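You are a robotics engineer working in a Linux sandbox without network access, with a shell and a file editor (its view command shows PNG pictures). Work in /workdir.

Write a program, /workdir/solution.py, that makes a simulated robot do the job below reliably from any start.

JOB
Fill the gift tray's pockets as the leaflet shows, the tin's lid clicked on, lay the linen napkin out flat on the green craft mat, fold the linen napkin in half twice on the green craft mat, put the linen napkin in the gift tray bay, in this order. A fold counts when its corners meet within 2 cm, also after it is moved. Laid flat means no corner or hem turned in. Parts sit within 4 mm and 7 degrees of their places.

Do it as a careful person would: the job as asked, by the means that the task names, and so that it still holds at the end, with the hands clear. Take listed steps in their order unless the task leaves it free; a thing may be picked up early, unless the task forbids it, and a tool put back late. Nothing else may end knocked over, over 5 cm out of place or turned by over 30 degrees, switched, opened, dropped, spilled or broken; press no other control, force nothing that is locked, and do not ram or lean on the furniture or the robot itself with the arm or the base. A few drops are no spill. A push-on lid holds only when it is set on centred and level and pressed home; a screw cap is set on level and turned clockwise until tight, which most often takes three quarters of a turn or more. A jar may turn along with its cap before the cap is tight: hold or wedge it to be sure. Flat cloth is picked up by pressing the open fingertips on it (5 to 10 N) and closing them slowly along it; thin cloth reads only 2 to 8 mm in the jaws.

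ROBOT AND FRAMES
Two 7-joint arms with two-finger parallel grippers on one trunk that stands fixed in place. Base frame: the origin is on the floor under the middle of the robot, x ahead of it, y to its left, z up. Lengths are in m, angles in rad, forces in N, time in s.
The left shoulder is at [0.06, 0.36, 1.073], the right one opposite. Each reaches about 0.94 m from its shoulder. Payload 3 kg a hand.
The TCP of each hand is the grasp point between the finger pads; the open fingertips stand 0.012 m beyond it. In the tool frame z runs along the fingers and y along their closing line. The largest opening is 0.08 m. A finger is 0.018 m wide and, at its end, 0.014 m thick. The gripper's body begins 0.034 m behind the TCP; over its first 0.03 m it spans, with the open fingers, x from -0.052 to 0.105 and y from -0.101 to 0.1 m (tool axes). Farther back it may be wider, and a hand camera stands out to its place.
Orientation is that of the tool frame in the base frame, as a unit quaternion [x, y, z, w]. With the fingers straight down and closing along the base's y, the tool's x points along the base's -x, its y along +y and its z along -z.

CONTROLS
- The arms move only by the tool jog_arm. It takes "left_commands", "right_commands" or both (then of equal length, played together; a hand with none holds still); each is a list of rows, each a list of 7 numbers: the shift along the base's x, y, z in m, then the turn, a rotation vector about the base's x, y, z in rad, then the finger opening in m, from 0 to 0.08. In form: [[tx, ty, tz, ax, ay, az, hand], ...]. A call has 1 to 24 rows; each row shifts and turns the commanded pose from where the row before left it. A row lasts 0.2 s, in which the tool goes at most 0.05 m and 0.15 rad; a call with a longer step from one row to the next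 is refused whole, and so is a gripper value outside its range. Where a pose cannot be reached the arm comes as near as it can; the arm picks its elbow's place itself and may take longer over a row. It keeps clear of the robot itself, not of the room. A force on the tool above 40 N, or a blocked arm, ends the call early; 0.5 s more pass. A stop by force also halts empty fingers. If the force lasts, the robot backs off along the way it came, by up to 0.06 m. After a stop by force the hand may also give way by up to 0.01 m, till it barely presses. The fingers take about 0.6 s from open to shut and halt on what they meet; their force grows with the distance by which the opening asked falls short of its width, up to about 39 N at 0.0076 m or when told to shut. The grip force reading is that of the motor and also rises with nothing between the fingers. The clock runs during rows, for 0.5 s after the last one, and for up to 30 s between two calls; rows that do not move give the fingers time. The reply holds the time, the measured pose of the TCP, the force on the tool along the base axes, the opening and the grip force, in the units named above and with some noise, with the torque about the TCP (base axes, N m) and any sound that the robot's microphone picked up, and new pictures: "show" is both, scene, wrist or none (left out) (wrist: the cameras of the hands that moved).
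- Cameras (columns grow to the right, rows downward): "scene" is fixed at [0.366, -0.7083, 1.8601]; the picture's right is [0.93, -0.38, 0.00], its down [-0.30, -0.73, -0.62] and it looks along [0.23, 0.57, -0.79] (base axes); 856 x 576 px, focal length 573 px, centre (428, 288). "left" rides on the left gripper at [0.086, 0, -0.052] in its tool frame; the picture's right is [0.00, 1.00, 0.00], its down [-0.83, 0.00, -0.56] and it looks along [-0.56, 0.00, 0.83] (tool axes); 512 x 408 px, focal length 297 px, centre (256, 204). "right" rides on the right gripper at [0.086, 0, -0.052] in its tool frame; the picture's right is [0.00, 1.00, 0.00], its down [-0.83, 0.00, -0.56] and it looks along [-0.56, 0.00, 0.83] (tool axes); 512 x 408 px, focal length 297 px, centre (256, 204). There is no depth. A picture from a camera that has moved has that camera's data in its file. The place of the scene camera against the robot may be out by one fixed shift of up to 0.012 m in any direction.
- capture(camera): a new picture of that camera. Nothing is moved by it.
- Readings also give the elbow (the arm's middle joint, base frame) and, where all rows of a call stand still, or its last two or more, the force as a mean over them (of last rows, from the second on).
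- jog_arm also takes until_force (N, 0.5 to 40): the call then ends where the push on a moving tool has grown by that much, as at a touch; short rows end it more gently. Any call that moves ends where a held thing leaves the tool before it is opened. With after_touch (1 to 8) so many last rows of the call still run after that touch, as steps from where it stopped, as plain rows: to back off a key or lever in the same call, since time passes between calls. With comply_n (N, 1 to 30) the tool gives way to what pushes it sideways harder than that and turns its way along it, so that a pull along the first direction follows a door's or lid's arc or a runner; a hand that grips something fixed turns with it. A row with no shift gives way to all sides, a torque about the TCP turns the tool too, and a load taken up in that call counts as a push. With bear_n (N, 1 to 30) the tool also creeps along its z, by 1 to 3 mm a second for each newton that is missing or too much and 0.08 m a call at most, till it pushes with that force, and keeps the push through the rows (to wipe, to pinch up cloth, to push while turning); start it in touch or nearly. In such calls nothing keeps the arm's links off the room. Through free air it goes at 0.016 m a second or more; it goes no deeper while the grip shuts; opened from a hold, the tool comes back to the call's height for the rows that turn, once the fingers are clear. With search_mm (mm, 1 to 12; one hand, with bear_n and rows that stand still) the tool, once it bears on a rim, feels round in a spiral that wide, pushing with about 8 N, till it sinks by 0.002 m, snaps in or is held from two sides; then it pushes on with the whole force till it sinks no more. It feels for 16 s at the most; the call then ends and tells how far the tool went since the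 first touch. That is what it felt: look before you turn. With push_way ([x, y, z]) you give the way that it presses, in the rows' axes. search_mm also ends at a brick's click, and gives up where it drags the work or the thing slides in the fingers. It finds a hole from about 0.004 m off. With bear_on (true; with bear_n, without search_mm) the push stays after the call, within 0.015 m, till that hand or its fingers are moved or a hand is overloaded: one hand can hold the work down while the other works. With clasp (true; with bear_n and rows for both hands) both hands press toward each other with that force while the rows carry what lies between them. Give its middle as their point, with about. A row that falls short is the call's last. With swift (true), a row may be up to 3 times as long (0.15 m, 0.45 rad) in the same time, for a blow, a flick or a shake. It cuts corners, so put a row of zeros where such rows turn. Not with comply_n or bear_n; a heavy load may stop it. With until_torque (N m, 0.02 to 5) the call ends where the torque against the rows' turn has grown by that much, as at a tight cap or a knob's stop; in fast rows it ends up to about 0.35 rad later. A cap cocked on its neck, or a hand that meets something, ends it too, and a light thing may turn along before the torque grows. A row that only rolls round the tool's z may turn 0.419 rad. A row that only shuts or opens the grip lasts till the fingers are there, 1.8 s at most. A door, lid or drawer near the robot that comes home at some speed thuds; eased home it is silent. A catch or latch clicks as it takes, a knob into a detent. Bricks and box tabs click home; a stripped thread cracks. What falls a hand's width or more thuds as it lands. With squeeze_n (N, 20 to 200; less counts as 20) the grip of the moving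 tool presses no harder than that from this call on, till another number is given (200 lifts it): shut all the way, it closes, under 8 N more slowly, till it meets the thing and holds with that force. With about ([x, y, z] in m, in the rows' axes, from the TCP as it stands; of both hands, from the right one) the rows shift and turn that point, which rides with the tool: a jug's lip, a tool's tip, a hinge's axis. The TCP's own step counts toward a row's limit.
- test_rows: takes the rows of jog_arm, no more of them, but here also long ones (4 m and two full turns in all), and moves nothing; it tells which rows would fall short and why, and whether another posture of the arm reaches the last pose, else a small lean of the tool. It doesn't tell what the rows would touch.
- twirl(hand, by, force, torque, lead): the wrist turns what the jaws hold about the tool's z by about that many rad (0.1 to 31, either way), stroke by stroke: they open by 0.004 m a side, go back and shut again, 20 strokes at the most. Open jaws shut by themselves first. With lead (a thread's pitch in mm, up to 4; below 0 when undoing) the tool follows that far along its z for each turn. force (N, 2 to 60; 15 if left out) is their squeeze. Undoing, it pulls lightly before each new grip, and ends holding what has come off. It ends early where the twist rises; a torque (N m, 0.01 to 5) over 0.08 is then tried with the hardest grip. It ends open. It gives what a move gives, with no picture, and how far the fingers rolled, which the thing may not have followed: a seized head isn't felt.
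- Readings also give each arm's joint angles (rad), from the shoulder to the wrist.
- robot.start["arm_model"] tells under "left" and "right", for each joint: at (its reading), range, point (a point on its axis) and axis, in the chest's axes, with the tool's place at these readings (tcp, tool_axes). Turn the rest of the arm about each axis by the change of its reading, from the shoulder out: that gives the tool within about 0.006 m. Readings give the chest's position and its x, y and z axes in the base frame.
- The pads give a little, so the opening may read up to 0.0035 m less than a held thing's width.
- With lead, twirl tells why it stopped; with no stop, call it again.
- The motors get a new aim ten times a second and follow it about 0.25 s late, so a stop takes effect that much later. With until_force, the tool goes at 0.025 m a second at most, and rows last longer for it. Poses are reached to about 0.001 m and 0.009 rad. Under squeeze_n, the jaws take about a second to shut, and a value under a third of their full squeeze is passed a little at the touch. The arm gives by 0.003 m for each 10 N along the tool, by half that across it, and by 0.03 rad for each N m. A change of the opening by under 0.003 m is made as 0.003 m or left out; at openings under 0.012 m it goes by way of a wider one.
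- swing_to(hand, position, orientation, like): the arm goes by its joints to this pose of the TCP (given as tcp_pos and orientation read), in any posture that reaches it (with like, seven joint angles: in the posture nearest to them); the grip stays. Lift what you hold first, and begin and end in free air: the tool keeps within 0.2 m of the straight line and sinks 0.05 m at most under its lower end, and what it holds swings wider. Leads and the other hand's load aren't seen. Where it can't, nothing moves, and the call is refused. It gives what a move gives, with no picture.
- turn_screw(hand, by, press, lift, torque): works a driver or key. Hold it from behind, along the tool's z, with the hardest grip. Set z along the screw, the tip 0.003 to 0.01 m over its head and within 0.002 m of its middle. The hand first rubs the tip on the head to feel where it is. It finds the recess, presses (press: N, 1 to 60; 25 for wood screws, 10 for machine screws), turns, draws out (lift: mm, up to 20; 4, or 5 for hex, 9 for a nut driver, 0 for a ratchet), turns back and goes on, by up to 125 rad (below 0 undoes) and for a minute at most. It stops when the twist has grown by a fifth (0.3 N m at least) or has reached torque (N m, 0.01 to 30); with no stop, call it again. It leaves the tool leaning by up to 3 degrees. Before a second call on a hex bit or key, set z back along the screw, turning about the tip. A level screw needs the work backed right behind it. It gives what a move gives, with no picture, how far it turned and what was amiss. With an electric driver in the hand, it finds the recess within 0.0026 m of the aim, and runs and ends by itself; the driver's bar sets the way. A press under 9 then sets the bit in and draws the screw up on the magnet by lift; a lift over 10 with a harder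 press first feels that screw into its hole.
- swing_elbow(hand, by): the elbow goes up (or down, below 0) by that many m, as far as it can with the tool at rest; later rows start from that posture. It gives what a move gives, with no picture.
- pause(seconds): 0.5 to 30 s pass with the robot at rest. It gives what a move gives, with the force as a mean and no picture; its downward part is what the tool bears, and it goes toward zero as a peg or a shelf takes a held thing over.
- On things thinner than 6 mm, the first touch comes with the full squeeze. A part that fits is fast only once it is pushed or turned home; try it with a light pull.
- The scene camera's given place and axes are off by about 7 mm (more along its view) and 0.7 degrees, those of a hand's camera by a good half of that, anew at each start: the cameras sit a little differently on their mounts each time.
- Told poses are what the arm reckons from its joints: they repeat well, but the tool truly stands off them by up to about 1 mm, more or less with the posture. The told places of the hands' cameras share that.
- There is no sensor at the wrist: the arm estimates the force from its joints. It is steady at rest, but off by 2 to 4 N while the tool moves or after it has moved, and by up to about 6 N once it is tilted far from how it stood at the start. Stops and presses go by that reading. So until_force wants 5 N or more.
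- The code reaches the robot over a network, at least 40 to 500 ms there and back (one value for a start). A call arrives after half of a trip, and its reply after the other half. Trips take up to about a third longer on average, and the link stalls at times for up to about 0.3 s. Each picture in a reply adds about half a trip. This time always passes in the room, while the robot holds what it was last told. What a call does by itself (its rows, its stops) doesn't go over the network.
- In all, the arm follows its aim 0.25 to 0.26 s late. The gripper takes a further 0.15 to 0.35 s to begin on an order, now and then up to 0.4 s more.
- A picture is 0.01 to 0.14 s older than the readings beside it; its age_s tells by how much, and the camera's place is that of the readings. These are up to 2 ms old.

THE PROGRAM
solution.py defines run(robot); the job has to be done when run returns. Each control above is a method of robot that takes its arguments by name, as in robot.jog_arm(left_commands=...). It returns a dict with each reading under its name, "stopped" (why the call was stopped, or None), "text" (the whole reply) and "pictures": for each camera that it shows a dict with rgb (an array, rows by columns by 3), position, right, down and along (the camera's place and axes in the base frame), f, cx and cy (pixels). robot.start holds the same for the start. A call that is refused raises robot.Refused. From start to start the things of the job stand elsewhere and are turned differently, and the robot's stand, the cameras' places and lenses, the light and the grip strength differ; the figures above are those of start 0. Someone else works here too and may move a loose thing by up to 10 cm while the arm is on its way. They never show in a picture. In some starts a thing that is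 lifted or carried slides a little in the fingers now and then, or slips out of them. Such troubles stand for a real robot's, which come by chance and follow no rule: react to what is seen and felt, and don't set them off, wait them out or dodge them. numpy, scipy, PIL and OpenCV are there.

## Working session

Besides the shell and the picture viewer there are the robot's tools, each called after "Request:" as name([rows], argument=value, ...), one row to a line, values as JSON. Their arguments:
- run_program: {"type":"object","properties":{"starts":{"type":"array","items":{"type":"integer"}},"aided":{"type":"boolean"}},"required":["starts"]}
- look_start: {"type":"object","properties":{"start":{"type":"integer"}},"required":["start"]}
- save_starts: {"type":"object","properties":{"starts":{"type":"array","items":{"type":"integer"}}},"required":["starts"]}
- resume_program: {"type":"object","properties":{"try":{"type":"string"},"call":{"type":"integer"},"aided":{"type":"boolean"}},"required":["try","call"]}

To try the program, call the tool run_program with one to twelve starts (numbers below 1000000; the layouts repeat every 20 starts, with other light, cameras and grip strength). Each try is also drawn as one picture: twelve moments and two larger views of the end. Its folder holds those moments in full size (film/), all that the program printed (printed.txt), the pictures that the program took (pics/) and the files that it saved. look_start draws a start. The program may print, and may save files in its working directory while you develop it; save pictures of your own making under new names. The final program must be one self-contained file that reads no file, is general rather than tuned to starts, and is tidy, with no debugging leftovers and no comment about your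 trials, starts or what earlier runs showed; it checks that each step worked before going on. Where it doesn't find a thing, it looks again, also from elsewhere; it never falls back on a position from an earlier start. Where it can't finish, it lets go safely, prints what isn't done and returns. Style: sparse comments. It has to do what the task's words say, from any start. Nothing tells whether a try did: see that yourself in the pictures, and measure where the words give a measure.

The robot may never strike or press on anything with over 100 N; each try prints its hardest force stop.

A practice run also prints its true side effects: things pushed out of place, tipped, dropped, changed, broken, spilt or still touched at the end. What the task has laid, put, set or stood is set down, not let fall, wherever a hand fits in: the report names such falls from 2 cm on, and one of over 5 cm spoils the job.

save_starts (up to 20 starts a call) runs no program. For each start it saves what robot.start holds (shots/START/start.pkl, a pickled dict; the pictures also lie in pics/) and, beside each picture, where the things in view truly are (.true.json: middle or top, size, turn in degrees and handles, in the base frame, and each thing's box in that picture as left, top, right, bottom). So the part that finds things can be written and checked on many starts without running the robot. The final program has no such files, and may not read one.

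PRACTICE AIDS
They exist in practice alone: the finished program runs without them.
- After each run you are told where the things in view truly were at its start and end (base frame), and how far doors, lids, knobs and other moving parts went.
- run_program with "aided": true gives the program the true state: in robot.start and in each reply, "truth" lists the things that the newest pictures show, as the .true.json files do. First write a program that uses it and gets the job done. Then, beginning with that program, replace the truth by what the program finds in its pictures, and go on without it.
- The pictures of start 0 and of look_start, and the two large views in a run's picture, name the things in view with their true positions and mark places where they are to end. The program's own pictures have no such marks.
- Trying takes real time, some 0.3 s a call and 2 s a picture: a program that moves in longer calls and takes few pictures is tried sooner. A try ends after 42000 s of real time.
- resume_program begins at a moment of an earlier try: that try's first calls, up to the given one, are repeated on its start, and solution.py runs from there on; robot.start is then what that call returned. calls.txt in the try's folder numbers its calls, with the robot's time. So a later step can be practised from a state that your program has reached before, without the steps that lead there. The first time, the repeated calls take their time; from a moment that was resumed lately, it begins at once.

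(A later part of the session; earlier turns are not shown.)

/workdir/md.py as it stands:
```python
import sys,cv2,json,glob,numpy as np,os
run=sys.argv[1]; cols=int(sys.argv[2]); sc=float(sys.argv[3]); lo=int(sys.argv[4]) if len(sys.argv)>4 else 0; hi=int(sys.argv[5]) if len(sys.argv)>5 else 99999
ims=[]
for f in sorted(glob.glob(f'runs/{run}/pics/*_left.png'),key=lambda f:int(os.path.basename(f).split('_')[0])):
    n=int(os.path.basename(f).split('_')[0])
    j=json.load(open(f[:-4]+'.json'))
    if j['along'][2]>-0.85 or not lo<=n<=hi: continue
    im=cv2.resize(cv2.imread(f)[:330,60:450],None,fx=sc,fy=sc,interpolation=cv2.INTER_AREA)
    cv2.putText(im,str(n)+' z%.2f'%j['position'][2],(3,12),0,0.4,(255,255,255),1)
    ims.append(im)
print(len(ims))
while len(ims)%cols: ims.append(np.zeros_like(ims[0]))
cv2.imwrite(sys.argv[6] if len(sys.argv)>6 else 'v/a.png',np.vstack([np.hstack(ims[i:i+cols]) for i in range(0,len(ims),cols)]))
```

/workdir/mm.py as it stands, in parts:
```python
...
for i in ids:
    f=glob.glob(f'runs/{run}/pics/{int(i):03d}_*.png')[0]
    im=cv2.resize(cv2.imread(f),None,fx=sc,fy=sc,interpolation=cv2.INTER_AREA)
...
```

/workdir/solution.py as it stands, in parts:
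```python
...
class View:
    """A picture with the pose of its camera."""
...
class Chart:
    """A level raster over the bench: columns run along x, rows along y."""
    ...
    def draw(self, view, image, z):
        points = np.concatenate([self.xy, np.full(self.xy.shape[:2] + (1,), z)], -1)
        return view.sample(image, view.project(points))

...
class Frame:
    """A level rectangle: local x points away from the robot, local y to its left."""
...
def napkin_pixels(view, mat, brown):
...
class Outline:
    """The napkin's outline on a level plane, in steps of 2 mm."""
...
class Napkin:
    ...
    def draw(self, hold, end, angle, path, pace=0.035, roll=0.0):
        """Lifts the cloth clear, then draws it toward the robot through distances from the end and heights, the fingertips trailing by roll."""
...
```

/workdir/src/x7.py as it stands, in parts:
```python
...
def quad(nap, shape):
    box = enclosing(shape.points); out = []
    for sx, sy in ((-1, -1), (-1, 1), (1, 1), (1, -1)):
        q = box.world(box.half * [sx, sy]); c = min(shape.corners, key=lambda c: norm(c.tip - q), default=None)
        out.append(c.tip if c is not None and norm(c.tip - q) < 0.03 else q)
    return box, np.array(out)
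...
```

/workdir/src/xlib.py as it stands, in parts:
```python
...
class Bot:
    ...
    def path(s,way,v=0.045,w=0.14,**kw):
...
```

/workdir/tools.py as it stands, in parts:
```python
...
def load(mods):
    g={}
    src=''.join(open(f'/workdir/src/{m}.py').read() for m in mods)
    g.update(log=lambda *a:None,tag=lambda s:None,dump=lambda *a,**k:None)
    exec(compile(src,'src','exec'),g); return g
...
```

View /workdir/v/a.png

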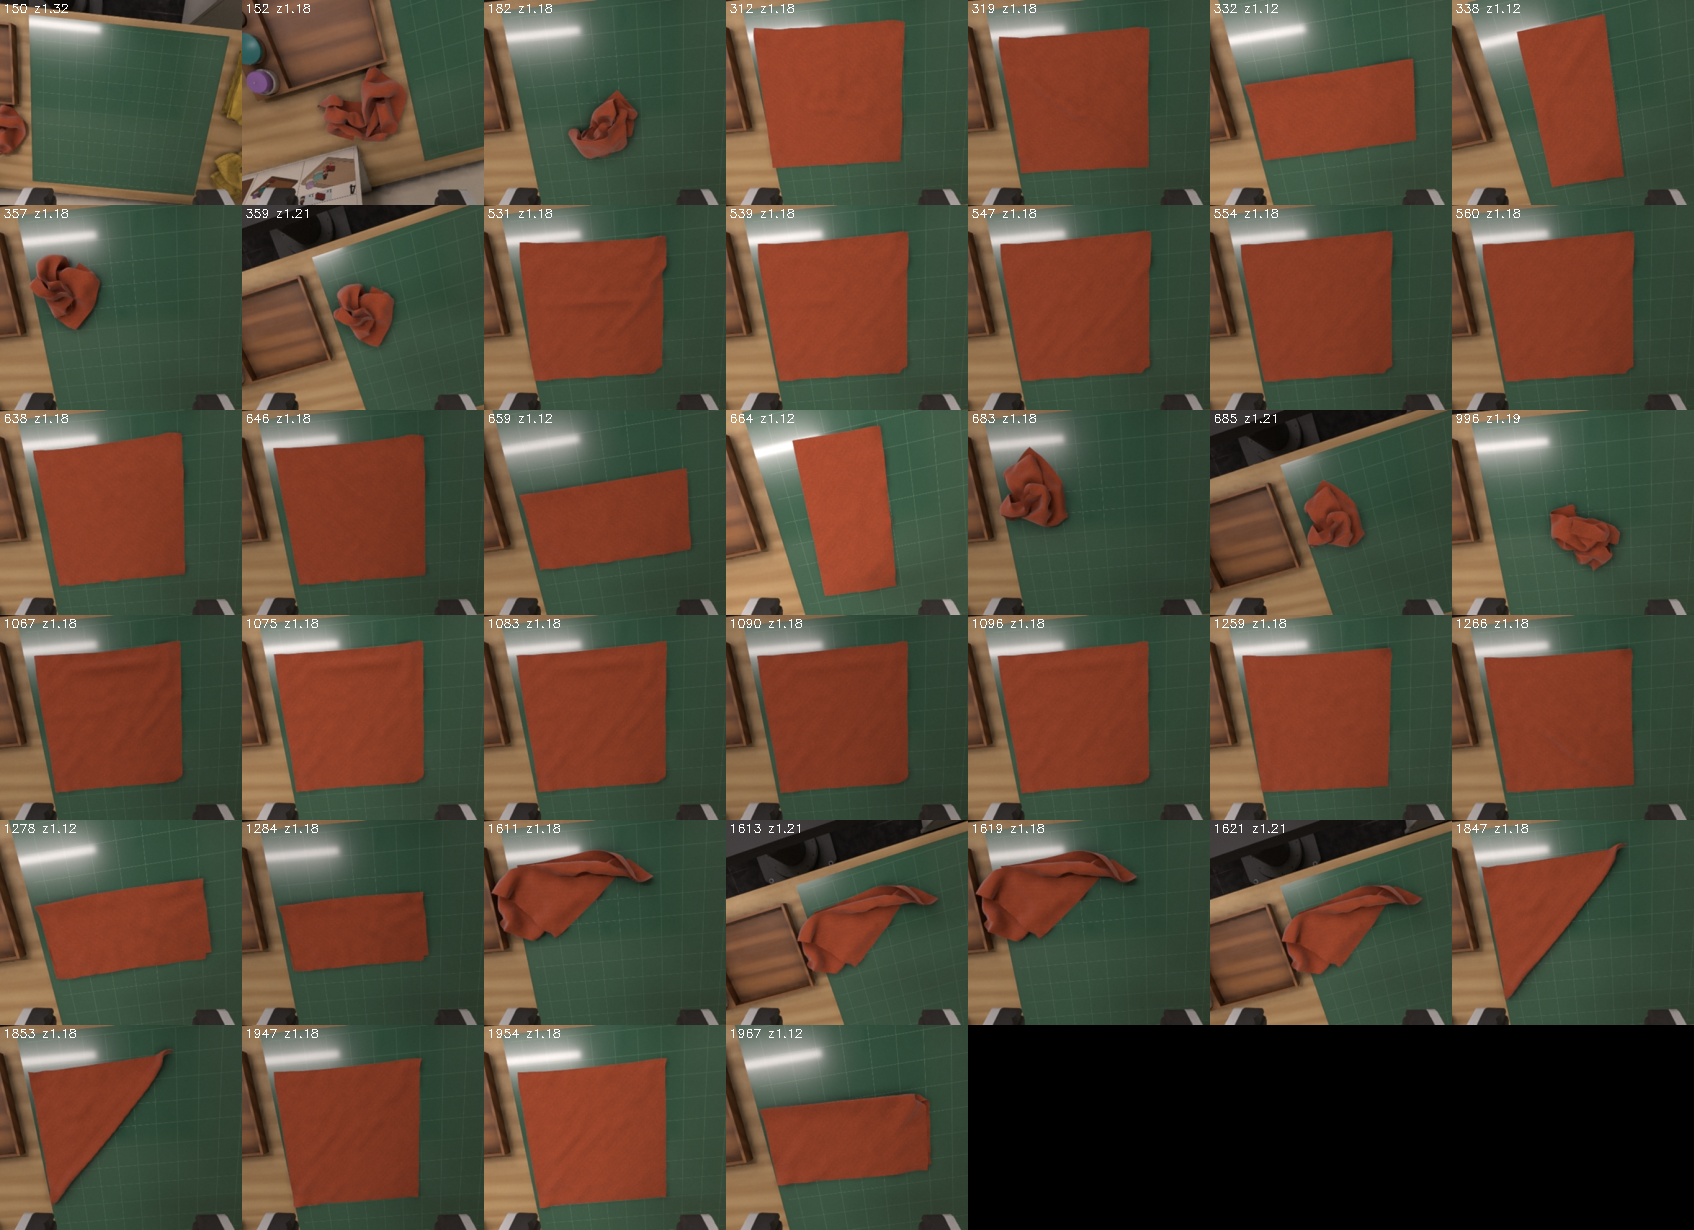

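View /workdir/v/b.png

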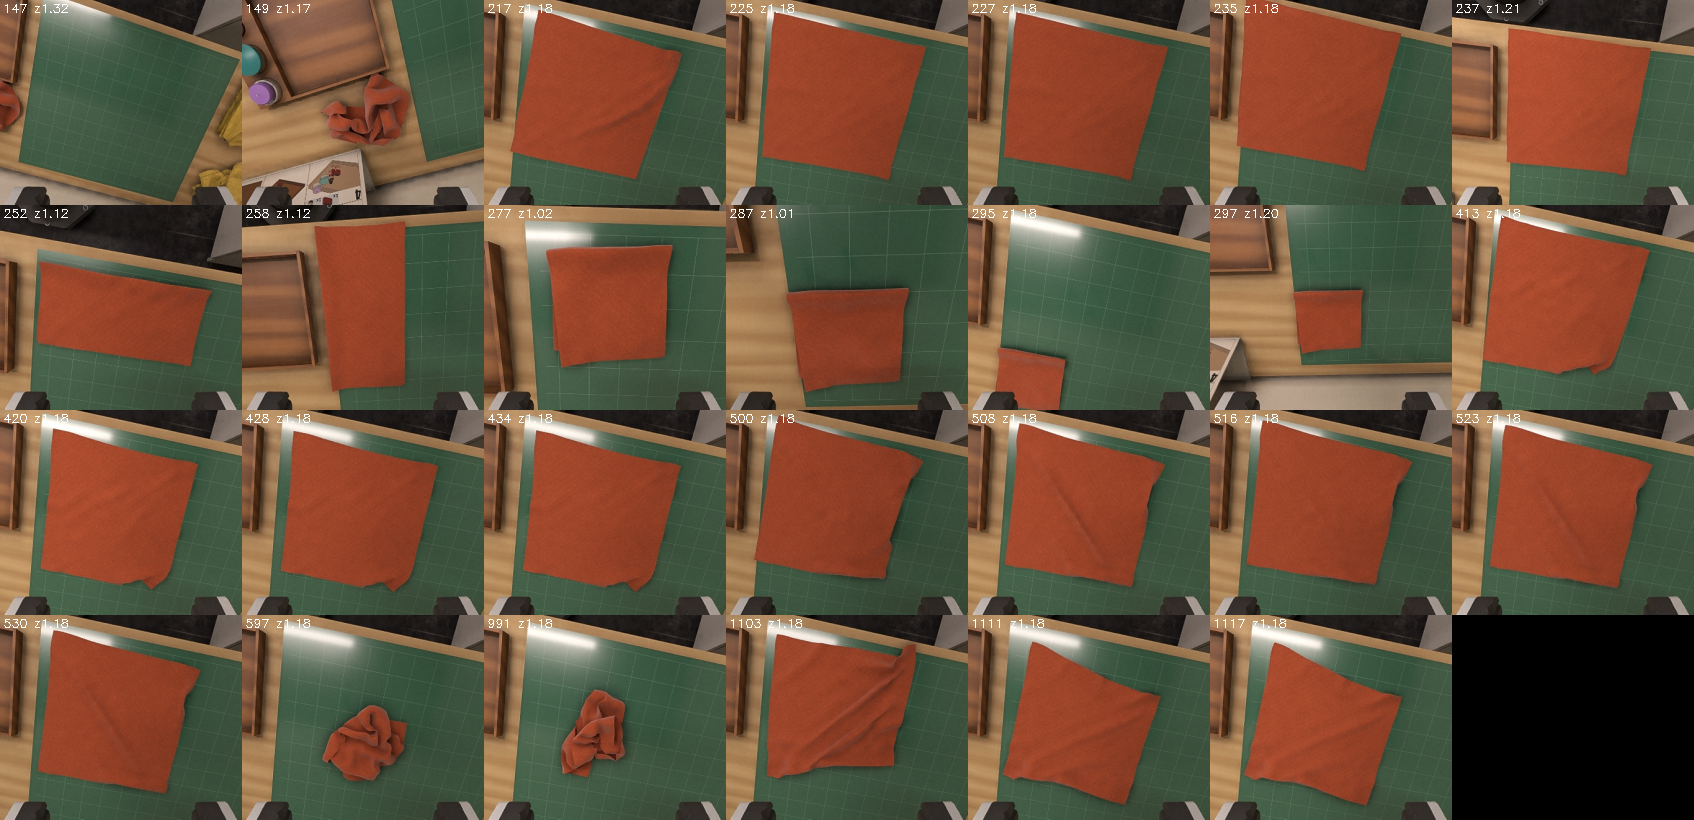

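```bash
cd /workdir; cat > cc.py <<'E'
import sys,glob,os,json
run=sys.argv[1]
calls=[l.split() for l in open(f'runs/{run}/calls.txt') if l[0].isdigit()]
pics=sorted(int(os.path.basename(f).split('_')[0]) for f in glob.glob(f'runs/{run}/pics/*.png'))
pics=[p for p in pics if p>0]
caps=[i for i,c in enumerate(calls) if c[3]=='capture']
m=dict(zip(pics,caps)); inv=dict(zip(caps,pics))
for a in sys.argv[2:]:
    lo,hi=map(int,a.split('-'))
    print(run,a,len(pics),len(caps),' '.join((f'[{inv[i]}]' if i in inv else f'{calls[i][3][0]}{float(calls[i][1])-float(calls[i-1][1]):.1f}') for i in range(m[lo],m[hi]+1)))
E
python3 cc.py 056_start125 338-357 664-683 152-182; python3 cc.py 056_start123 258-277 1239-1264; python3 md.py 056_start130 7 0.62 60 99999 v/a.png; python3 md.py 056_start128 7 0.62 60 99999 v/b.png; python3 md.py 056_start124 7 0.62 60 99999 v/c.png; python3 - <<'E'
import cv2,numpy as np
cv2.imwrite('v/a.png',np.vstack([cv2.imread(f'v/{k}.png') for k in 'abc']))
E
```

```text
056_start125 338-357 524 524 [338] j3.3 j3.7 j1.1 j3.3 j1.4 j1.7 j1.7 j2.7 j2.4 j3.1 j3.2 j1.2 j3.5 j1.7 j3.5 s2.2 j1.9 [357]
056_start125 664-683 524 524 [664] j3.3 j4.3 j1.9 j3.3 j1.3 j1.7 j1.8 j2.7 j2.1 j3.1 j3.1 j1.2 j3.3 j2.5 j4.3 s2.4 j1.7 [683]
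056_start125 152-182 524 524 [152] j2.3 j2.9 j1.9 j2.3 j3.2 j2.9 j0.9 j3.5 [163] j2.0 [165] j2.0 [167] j2.4 j1.8 j4.1 j2.2 j3.4 j3.5 j2.3 j4.2 j1.7 j1.1 j1.9 [182]
056_start123 258-277 314 314 [258] j3.4 j3.3 j1.1 j3.2 j1.1 j1.6 j1.5 j2.6 j1.9 j2.8 j2.9 j1.4 j1.8 j3.2 s1.9 j3.5 [277]
056_start123 1239-1264 314 314 [1239] j3.4 j3.4 j1.0 j3.6 j1.2 j1.6 j1.5 j2.5 j2.0 j3.0 j2.5 j1.7 j3.0 j0.8 j0.7 j0.8 j1.5 j1.1 j2.2 j1.2 j1.1 j1.0 j1.1 j3.7 [1264]
15
21
12
```

View /workdir/v/a.png

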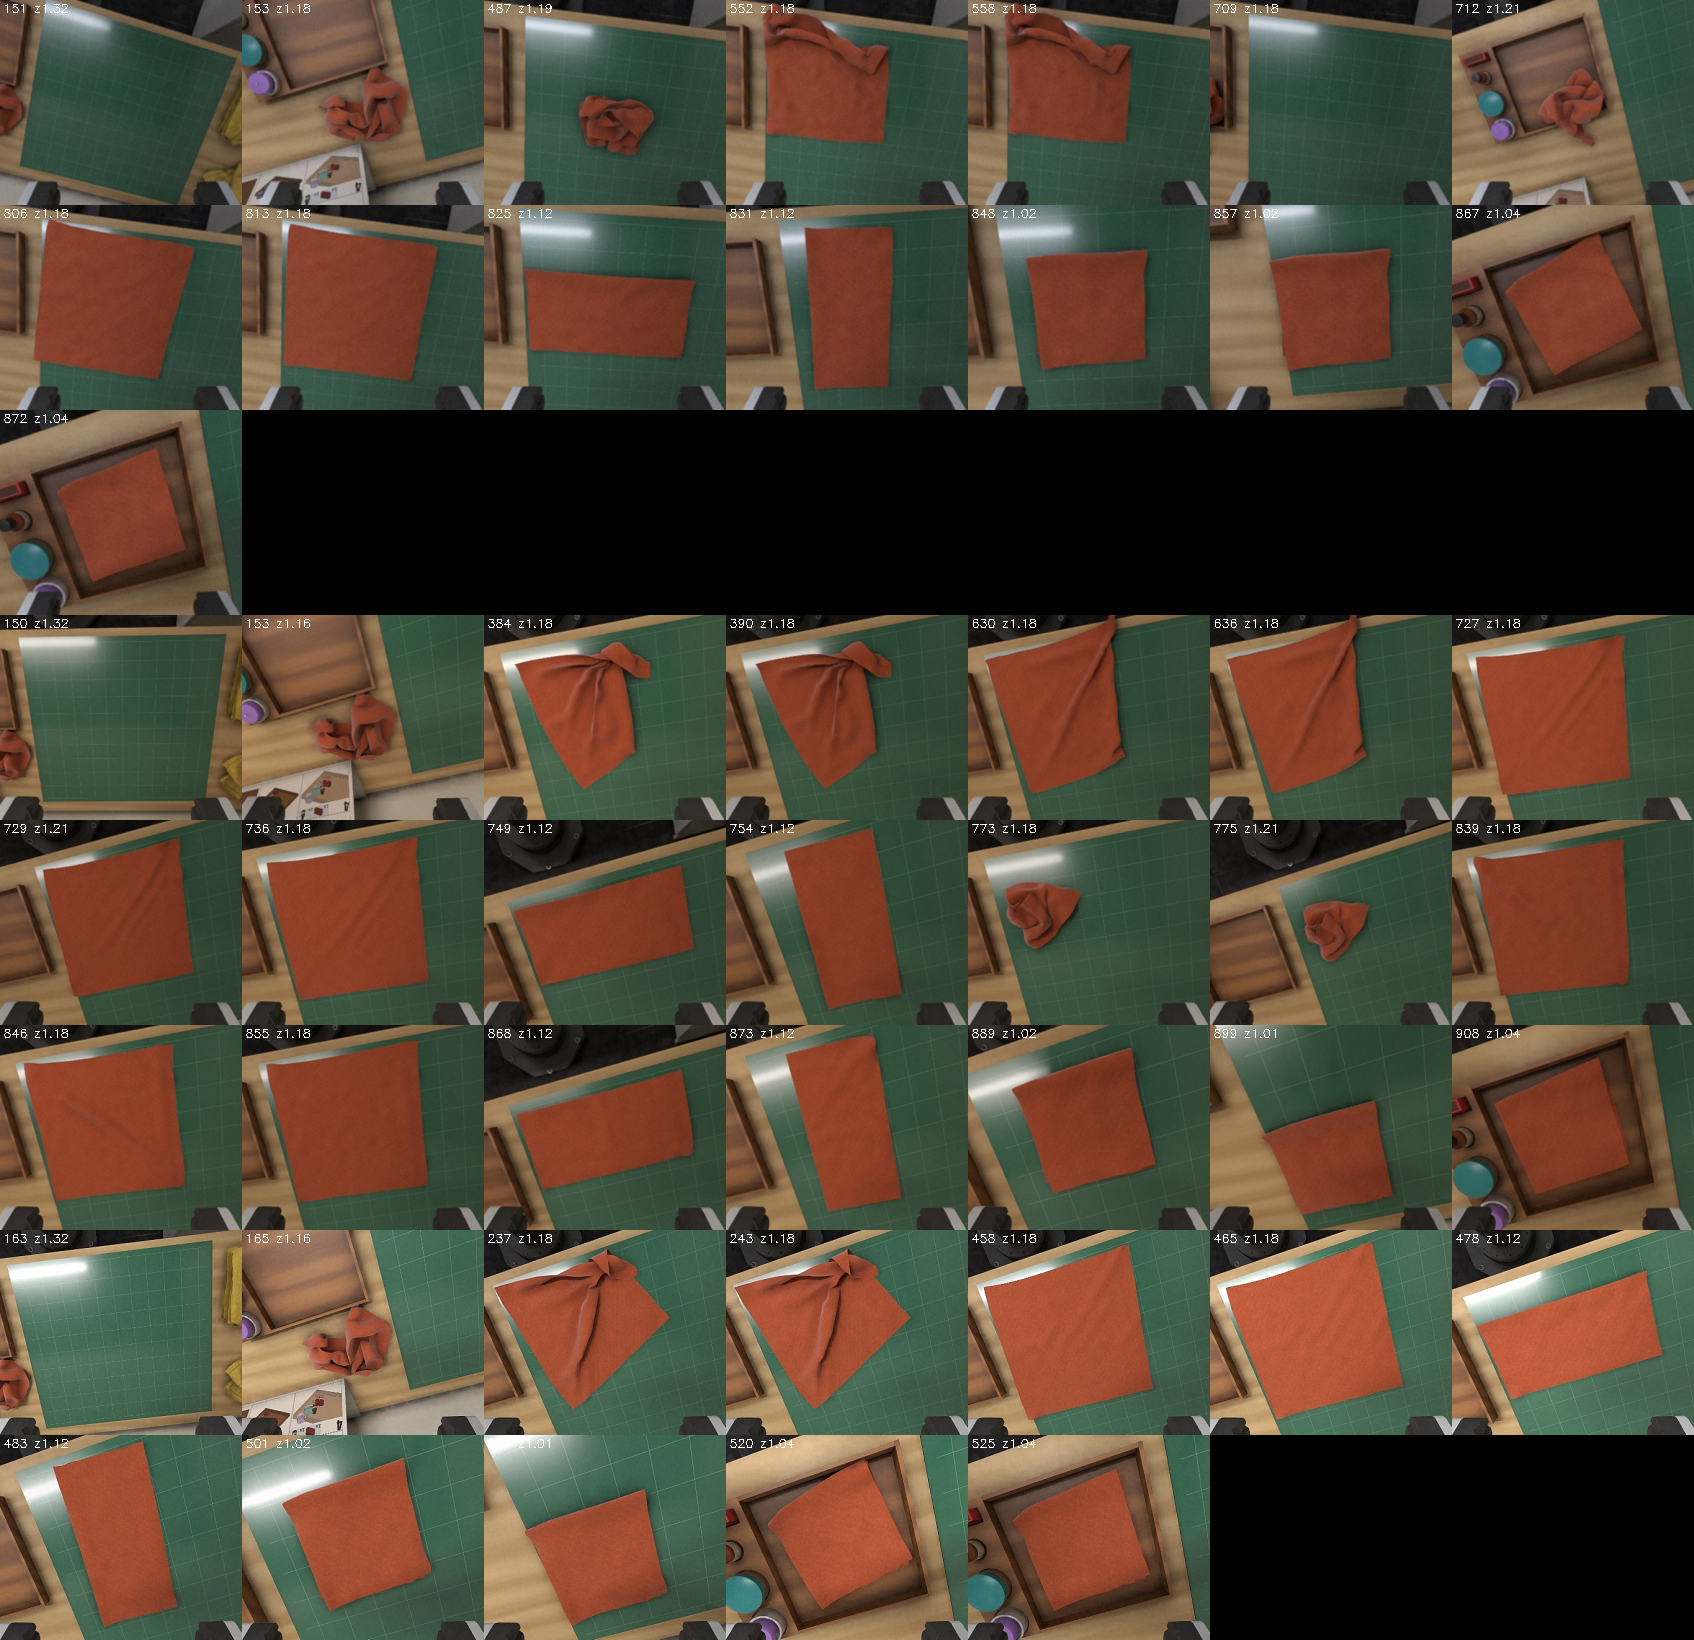

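```bash
cd /workdir; for s in 120 134 133 124 130 128 123 125; do echo $s $(stat -c %y runs/056_start$s/film.png | cut -c12-19) $(stat -c %y runs/056_start$s/calls.txt | cut -c12-19) $(ls -tr --time-style=+%H:%M -l runs/056_start$s/pics | sed -n '2p;$p' | awk '{print $6}'); done; cat src/see_cloth.py; python3 - <<'E'
import cv2,numpy as np,glob
def crop(run,i,x,y,r=55):
    im=cv2.imread(glob.glob(f'runs/{run}/pics/{i}_*.png')[0])
    x=int(x/0.62+60); y=int(y/0.62)
    c=cv2.resize(im[max(y-r,0):y+r,x-r:x+r],(400,400),interpolation=cv2.INTER_CUBIC)
    c=np.clip(c*1.5,0,255).astype(np.uint8)
    cv2.putText(c,f'{run[-3:]} {i}',(3,14),0,0.5,(255,255,255),1); return c
ims=[crop('056_start124',465,50,180),crop('056_start124',478,60,160),crop('056_start124',478,195,120),crop('056_start124',483,170,170),crop('056_start124',501,180,140),crop('056_start124',511,180,155),crop('056_start124',520,175,125),crop('056_start124',525,175,135),
crop('056_start123',277,80,145),crop('056_start123',277,175,145),crop('056_start123',287,85,165),crop('056_start123',287,170,165)] if glob.glob('runs/056_start124/pics/511_*') else print(sorted(glob.glob('runs/056_start124/pics/5*png')))
if ims: cv2.imwrite('v/a.png',np.vstack([np.hstack(ims[i:i+4]) for i in range(0,12,4)]))
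E
```

```text
120 00:00:00 00:00:00 00:00 00:00
134 00:00:00 00:00:00 00:00 00:00
133 00:00:00 00:00:00 00:00 00:00
124 00:00:00 00:00:00 00:00 00:00
130 00:00:00 00:00:00 00:00 00:00
128 00:00:00 00:00:00 00:00 00:00
123 00:00:00 00:00:00 00:00 00:00
125 00:00:00 00:00:00 00:00 00:00


# ---------------------------------------------------------------- seeing the mat and the napkin

MAT = 0.742
SIDE = 0.335
CORNERS = np.array([(-1, -1), (1, -1), (1, 1), (-1, 1)])


def redness(rgb):
    light = np.log(cv2.GaussianBlur(rgb.astype(np.float32), (0, 0), 0.8) + 4)
    return light[..., 0] - light[..., 1]


def grown(mask, by):
    return cv2.dilate(mask.astype(np.uint8), cv2.getStructuringElement(cv2.MORPH_ELLIPSE, (2 * by + 1,) * 2)) > 0


def biggest(mask, weight=None):
    labels, count = ndimage.label(mask)
    if not count:
        return mask
    return labels == 1 + np.argmax(ndimage.sum(mask if weight is None else weight, labels, range(1, count + 1)))


class Frame:
    """A level rectangle: local x points away from the robot, local y to its left."""

    def __init__(self, centre, yaw, half):
        self.centre, self.yaw, self.half = np.asarray(centre, float), yaw, np.asarray(half, float)
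        self.axes = np.array([heading(yaw), across(heading(yaw))])

    def local(self, xy):
        return (np.asarray(xy, float)[..., :2] - self.centre) @ self.axes.T

    def world(self, xy):
        return self.centre + np.asarray(xy, float) @ self.axes

    def holds(self, xy, margin=0.0):
        return np.all(np.abs(self.local(xy)) <= self.half - margin, axis=-1)


def enclosing(points):
    """The smallest Frame round the points."""
    yaw = wrap(np.radians(cv2.minAreaRect(np.float32(points) * 1000)[2]), np.pi / 2)
    turned = Frame((0, 0), yaw, (0, 0))
    low, high = turned.local(points).min(0), turned.local(points).max(0)
    return Frame(turned.world((low + high) / 2), yaw, (high - low) / 2)


def depth_in(polygon, xy):
    return cv2.pointPolygonTest(np.float32(polygon * 1000), (float(xy[0]) * 1000, float(xy[1]) * 1000), True) / 1000


def green_area(views):
    chart = Chart((0.7, 0.3), np.array([0.55, 0.75]), 0.003)
    green = sum(chart.draw(v, np.float32((redness(v.rgb) < -0.17) & (v.rgb[..., 1] > 0.97 * v.rgb[..., 2])), MAT) for v in views)
    green = biggest(ndimage.binary_opening(green > 0.5, iterations=2))
    return enclosing(chart.xy[green]) if green.sum() > 1000 else None


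def napkin_pixels(view, mat, brown):
    red = redness(view.rgb)
    sure = ndimage.binary_opening(red > brown + 0.18, iterations=1)
    if sure.sum() < 150:
        return None
    level = np.median(red[biggest(sure)])
    sure = ndimage.binary_opening(red > level - 0.17, iterations=1)
    grid = np.stack(np.meshgrid(np.arange(view.size[0]), np.arange(view.size[1])), -1)
    over_mat = mat.holds(view.on_plane(grid, MAT), 0.012)
    mask = sure | (over_mat & (red > level - 0.55)) | (grown(sure, 2) & (red > level - 0.28))
    return ndimage.binary_fill_holes(biggest(mask, sure))


class Outline:
    """The napkin's outline on a level plane, in steps of 2 mm."""
    STEP = 0.002

    def __init__(self, view, mask, z):
        contour = max(cv2.findContours(cv2.resize(mask.astype(np.uint8), None, fx=2, fy=2, interpolation=cv2.INTER_NEAREST),
                                       cv2.RETR_EXTERNAL, cv2.CHAIN_APPROX_NONE)[0], key=len)[:, 0]
        cut = grown(view.clear < 1, 2)[contour[:, 1] // 2, contour[:, 0] // 2]
        pixels = ndimage.gaussian_filter1d((contour - 0.5) / 2, 2.0, axis=0, mode="wrap")
        points = view.on_plane(pixels, z)[:, :2]
        away = norm(points - view.pos[:2], axis=1)
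        points = view.pos[:2] + (points - view.pos[:2]) * np.minimum(1, 0.9 / away)[:, None]
        path = np.r_[0, np.cumsum(norm(np.diff(points, axis=0), axis=1))]
        marks = np.arange(0, path[-1], self.STEP)
        self.points = np.stack([np.interp(marks, path, points[:, i]) for i in (0, 1)], 1)
        self.seen = np.interp(marks, path, 1.0 * (cut | (away > 0.9))) < 0.01
        moments = cv2.moments(np.float32(self.points * 1000))
        self.area = moments["m00"] / 1e6
        self.centre = np.array([moments["m10"], moments["m01"]]) / max(moments["m00"], 1) / 1000
        self.quad = quad = self.quadrangle()
        self.sides = norm(quad - np.roll(quad, 1, 0), axis=1)
        self.skew = norm(quad[1] - quad[3]) - norm(quad[0] - quad[2])
        self.turn = bearing(quad[1] + quad[2] - quad[0] - quad[3])
        self.dent = max(abs(depth_in(quad, p)) for p in self.points)
        self.blunt = norm(self.points - quad[:, None], axis=2).min(1)

    def core(self, depth):
        """The places that lie this far inside the outline, or as far as any does."""
        places = Chart(self.centre, 0.2, 0.006).xy.reshape(-1, 2)
        depths = np.array([depth_in(self.points, xy) for xy in places])
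        return places[depths >= min(depth, depths.max())]

    def quadrangle(self):
        """The corners of the four lines that fit the outline: near right, far right, far left, near left."""
        box = enclosing(self.points)
        local, lines = box.local(self.points), []
        for axis, side in ((1, -1), (0, 1), (1, 1), (0, -1)):
            points = self.points[(np.abs(local[:, 1 - axis]) < 0.85 * box.half[1 - axis]) & (side * local[:, axis] > box.half[axis] - 0.035)]
            if len(points) < 20:
                return box.world(box.half * CORNERS)
            vx, vy, x, y = cv2.fitLine(np.float32(points * 1000), cv2.DIST_L1, 0, 0.01, 0.001).ravel()
            lines.append(np.cross([x / 1000, y / 1000, 1], [vx, vy, 0]))
        crossings = np.cross(np.roll(lines, 1, 0), lines)
        return crossings[:, :2] / crossings[:, 2:]

    def is_oblong(self, length, width, dent, blunt):
        """Whether the sides along x and along y lie within these bounds, straight and with sharp corners."""
        low, high = np.array([width, length] * 2).T
        return bool(np.all((low <= self.sides) & (self.sides <= high)) and self.dent <= dent and self.blunt.max() <= blunt)
```

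```bash
cd /workdir; ls runs/056_start124/pics/ | grep -E '^5.*png'; cat > off.py <<'E'
import sys,cv2,json,glob,numpy as np,os
sys.path.insert(0,'/workdir')
import importlib.util
spec=importlib.util.spec_from_file_location('S','/workdir/runs/056_start123/solution.py'); S=importlib.util.module_from_spec(spec); spec.loader.exec_module(S)
MATS={0:(.685,.4),1:(.535,.3),2:(.535,.3),19:(.535,.3),3:(.685,.55),4:(.635,.3),5:(.535,.4),7:(.535,.4),12:(.535,.4),6:(.535,.35),8:(.685,.35),15:(.685,.35),9:(.585,.35),10:(.585,.5),11:(.635,.4),16:(.635,.4),17:(.635,.4),18:(.635,.4),13:(.535,.55),14:(.585,.4)}
def view(run,i):
    f=glob.glob(f'runs/{run}/pics/{int(i):03d}_*.png')[0]
    j=json.load(open(f[:-4]+'.json')); j['rgb']=cv2.imread(f)[...,::-1].copy()
    return S.View(j)
def shape(run,i,z,brown=0.4):
    v=view(run,i); mat=S.Frame(MATS[int(run.split('start')[1])%20],0,(0.265,0.29))
    m=S.napkin_pixels(v,mat,brown)
    return v,S.Outline(v,m,z)
def desc(s): return 'c %s sides %s dent %.1f blunt %s skew %.1f turn %.1f'%(np.round(s.quad.mean(0),3),np.round(s.sides*1000).astype(int),s.dent*1000,np.round(s.blunt*1000,1),s.skew*1000,np.degrees(s.turn))
def top(run,i,z,half=0.11,step=0.0005,gain=1.5):
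    v,s=shape(run,i,z); ch=S.Chart(s.quad.mean(0),half,step)
    im=np.clip(ch.draw(v,v.rgb,z)*gain,0,255).astype(np.uint8)[::-1,:,::-1].copy()
    cv2.putText(im,f'{run[-3:]} {i}',(3,14),0,0.5,(255,255,255),1)
    print(run,i,desc(s)); return im
def sheet(ims,cols,f='v/a.png'):
    while len(ims)%cols: ims.append(np.zeros_like(ims[0]))
    cv2.imwrite(f,np.vstack([np.hstack(ims[i:i+cols]) for i in range(0,len(ims),cols)]))
E
python3 - <<'E'
from off import *
r='056_start124'
n=sorted(int(os.path.basename(f).split('_')[0]) for f in glob.glob(f'runs/{r}/pics/5*_left.png'))
print(n)
ims=[top(r,465,.744,0.2,0.2/220),top(r,478,.745,0.2,0.2/220),top(r,483,.745,0.2,0.2/220)]+[top(r,i,.747) for i in n if i>500]+[top('056_start123',i,.747) for i in (277,287)]
sheet(ims,3)
E
```

```text
501_left.png
504_right.png
511_left.png
520_left.png
525_left.png
[501, 511, 520, 525]
056_start124 465 c [0.551 0.181] sides [341 334 344 340] dent 5.9 blunt [5.6 2.7 0.9 0.7] skew 0.1 turn -0.5
056_start124 478 c [0.509 0.181] sides [344 172 342 171] dent 4.4 blunt [2.3 1.8 1.3 1.2] skew -5.1 turn 0.8
056_start124 483 c [0.553 0.155] sides [173 344 173 341] dent 3.8 blunt [1.  0.5 0.7 2.1] skew 5.8 turn -2.7
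056_start124 501 c [0.517 0.155] sides [173 180 176 174] dent 4.6 blunt [2.3 3.2 3.7 0.3] skew 6.5 turn 0.5
056_start124 511 c [0.759 0.093] sides [174 178 177 171] dent 5.6 blunt [3.8 1.4 3.8 0.9] skew 7.0 turn -0.3
056_start124 520 c [ 0.5   -0.142] sides [173 175 182 183] dent 5.5 blunt [6.9 2.2 4.3 6.3] skew 12.2 turn 9.9
056_start124 525 c [ 0.51  -0.146] sides [173 175 181 181] dent 6.1 blunt [7.6 1.2 4.6 3. ] skew 10.1 turn 2.2
056_start123 277 c [0.537 0.379] sides [168 177 176 164] dent 7.7 blunt [1.9 8.5 2.  0.4] skew 10.1 turn 2.5
056_start123 287 c [0.815 0.345] sides [167 176 177 160] dent 7.8 blunt [3.6 8.4 1.3 0.4] skew 11.9 turn -0.2
```

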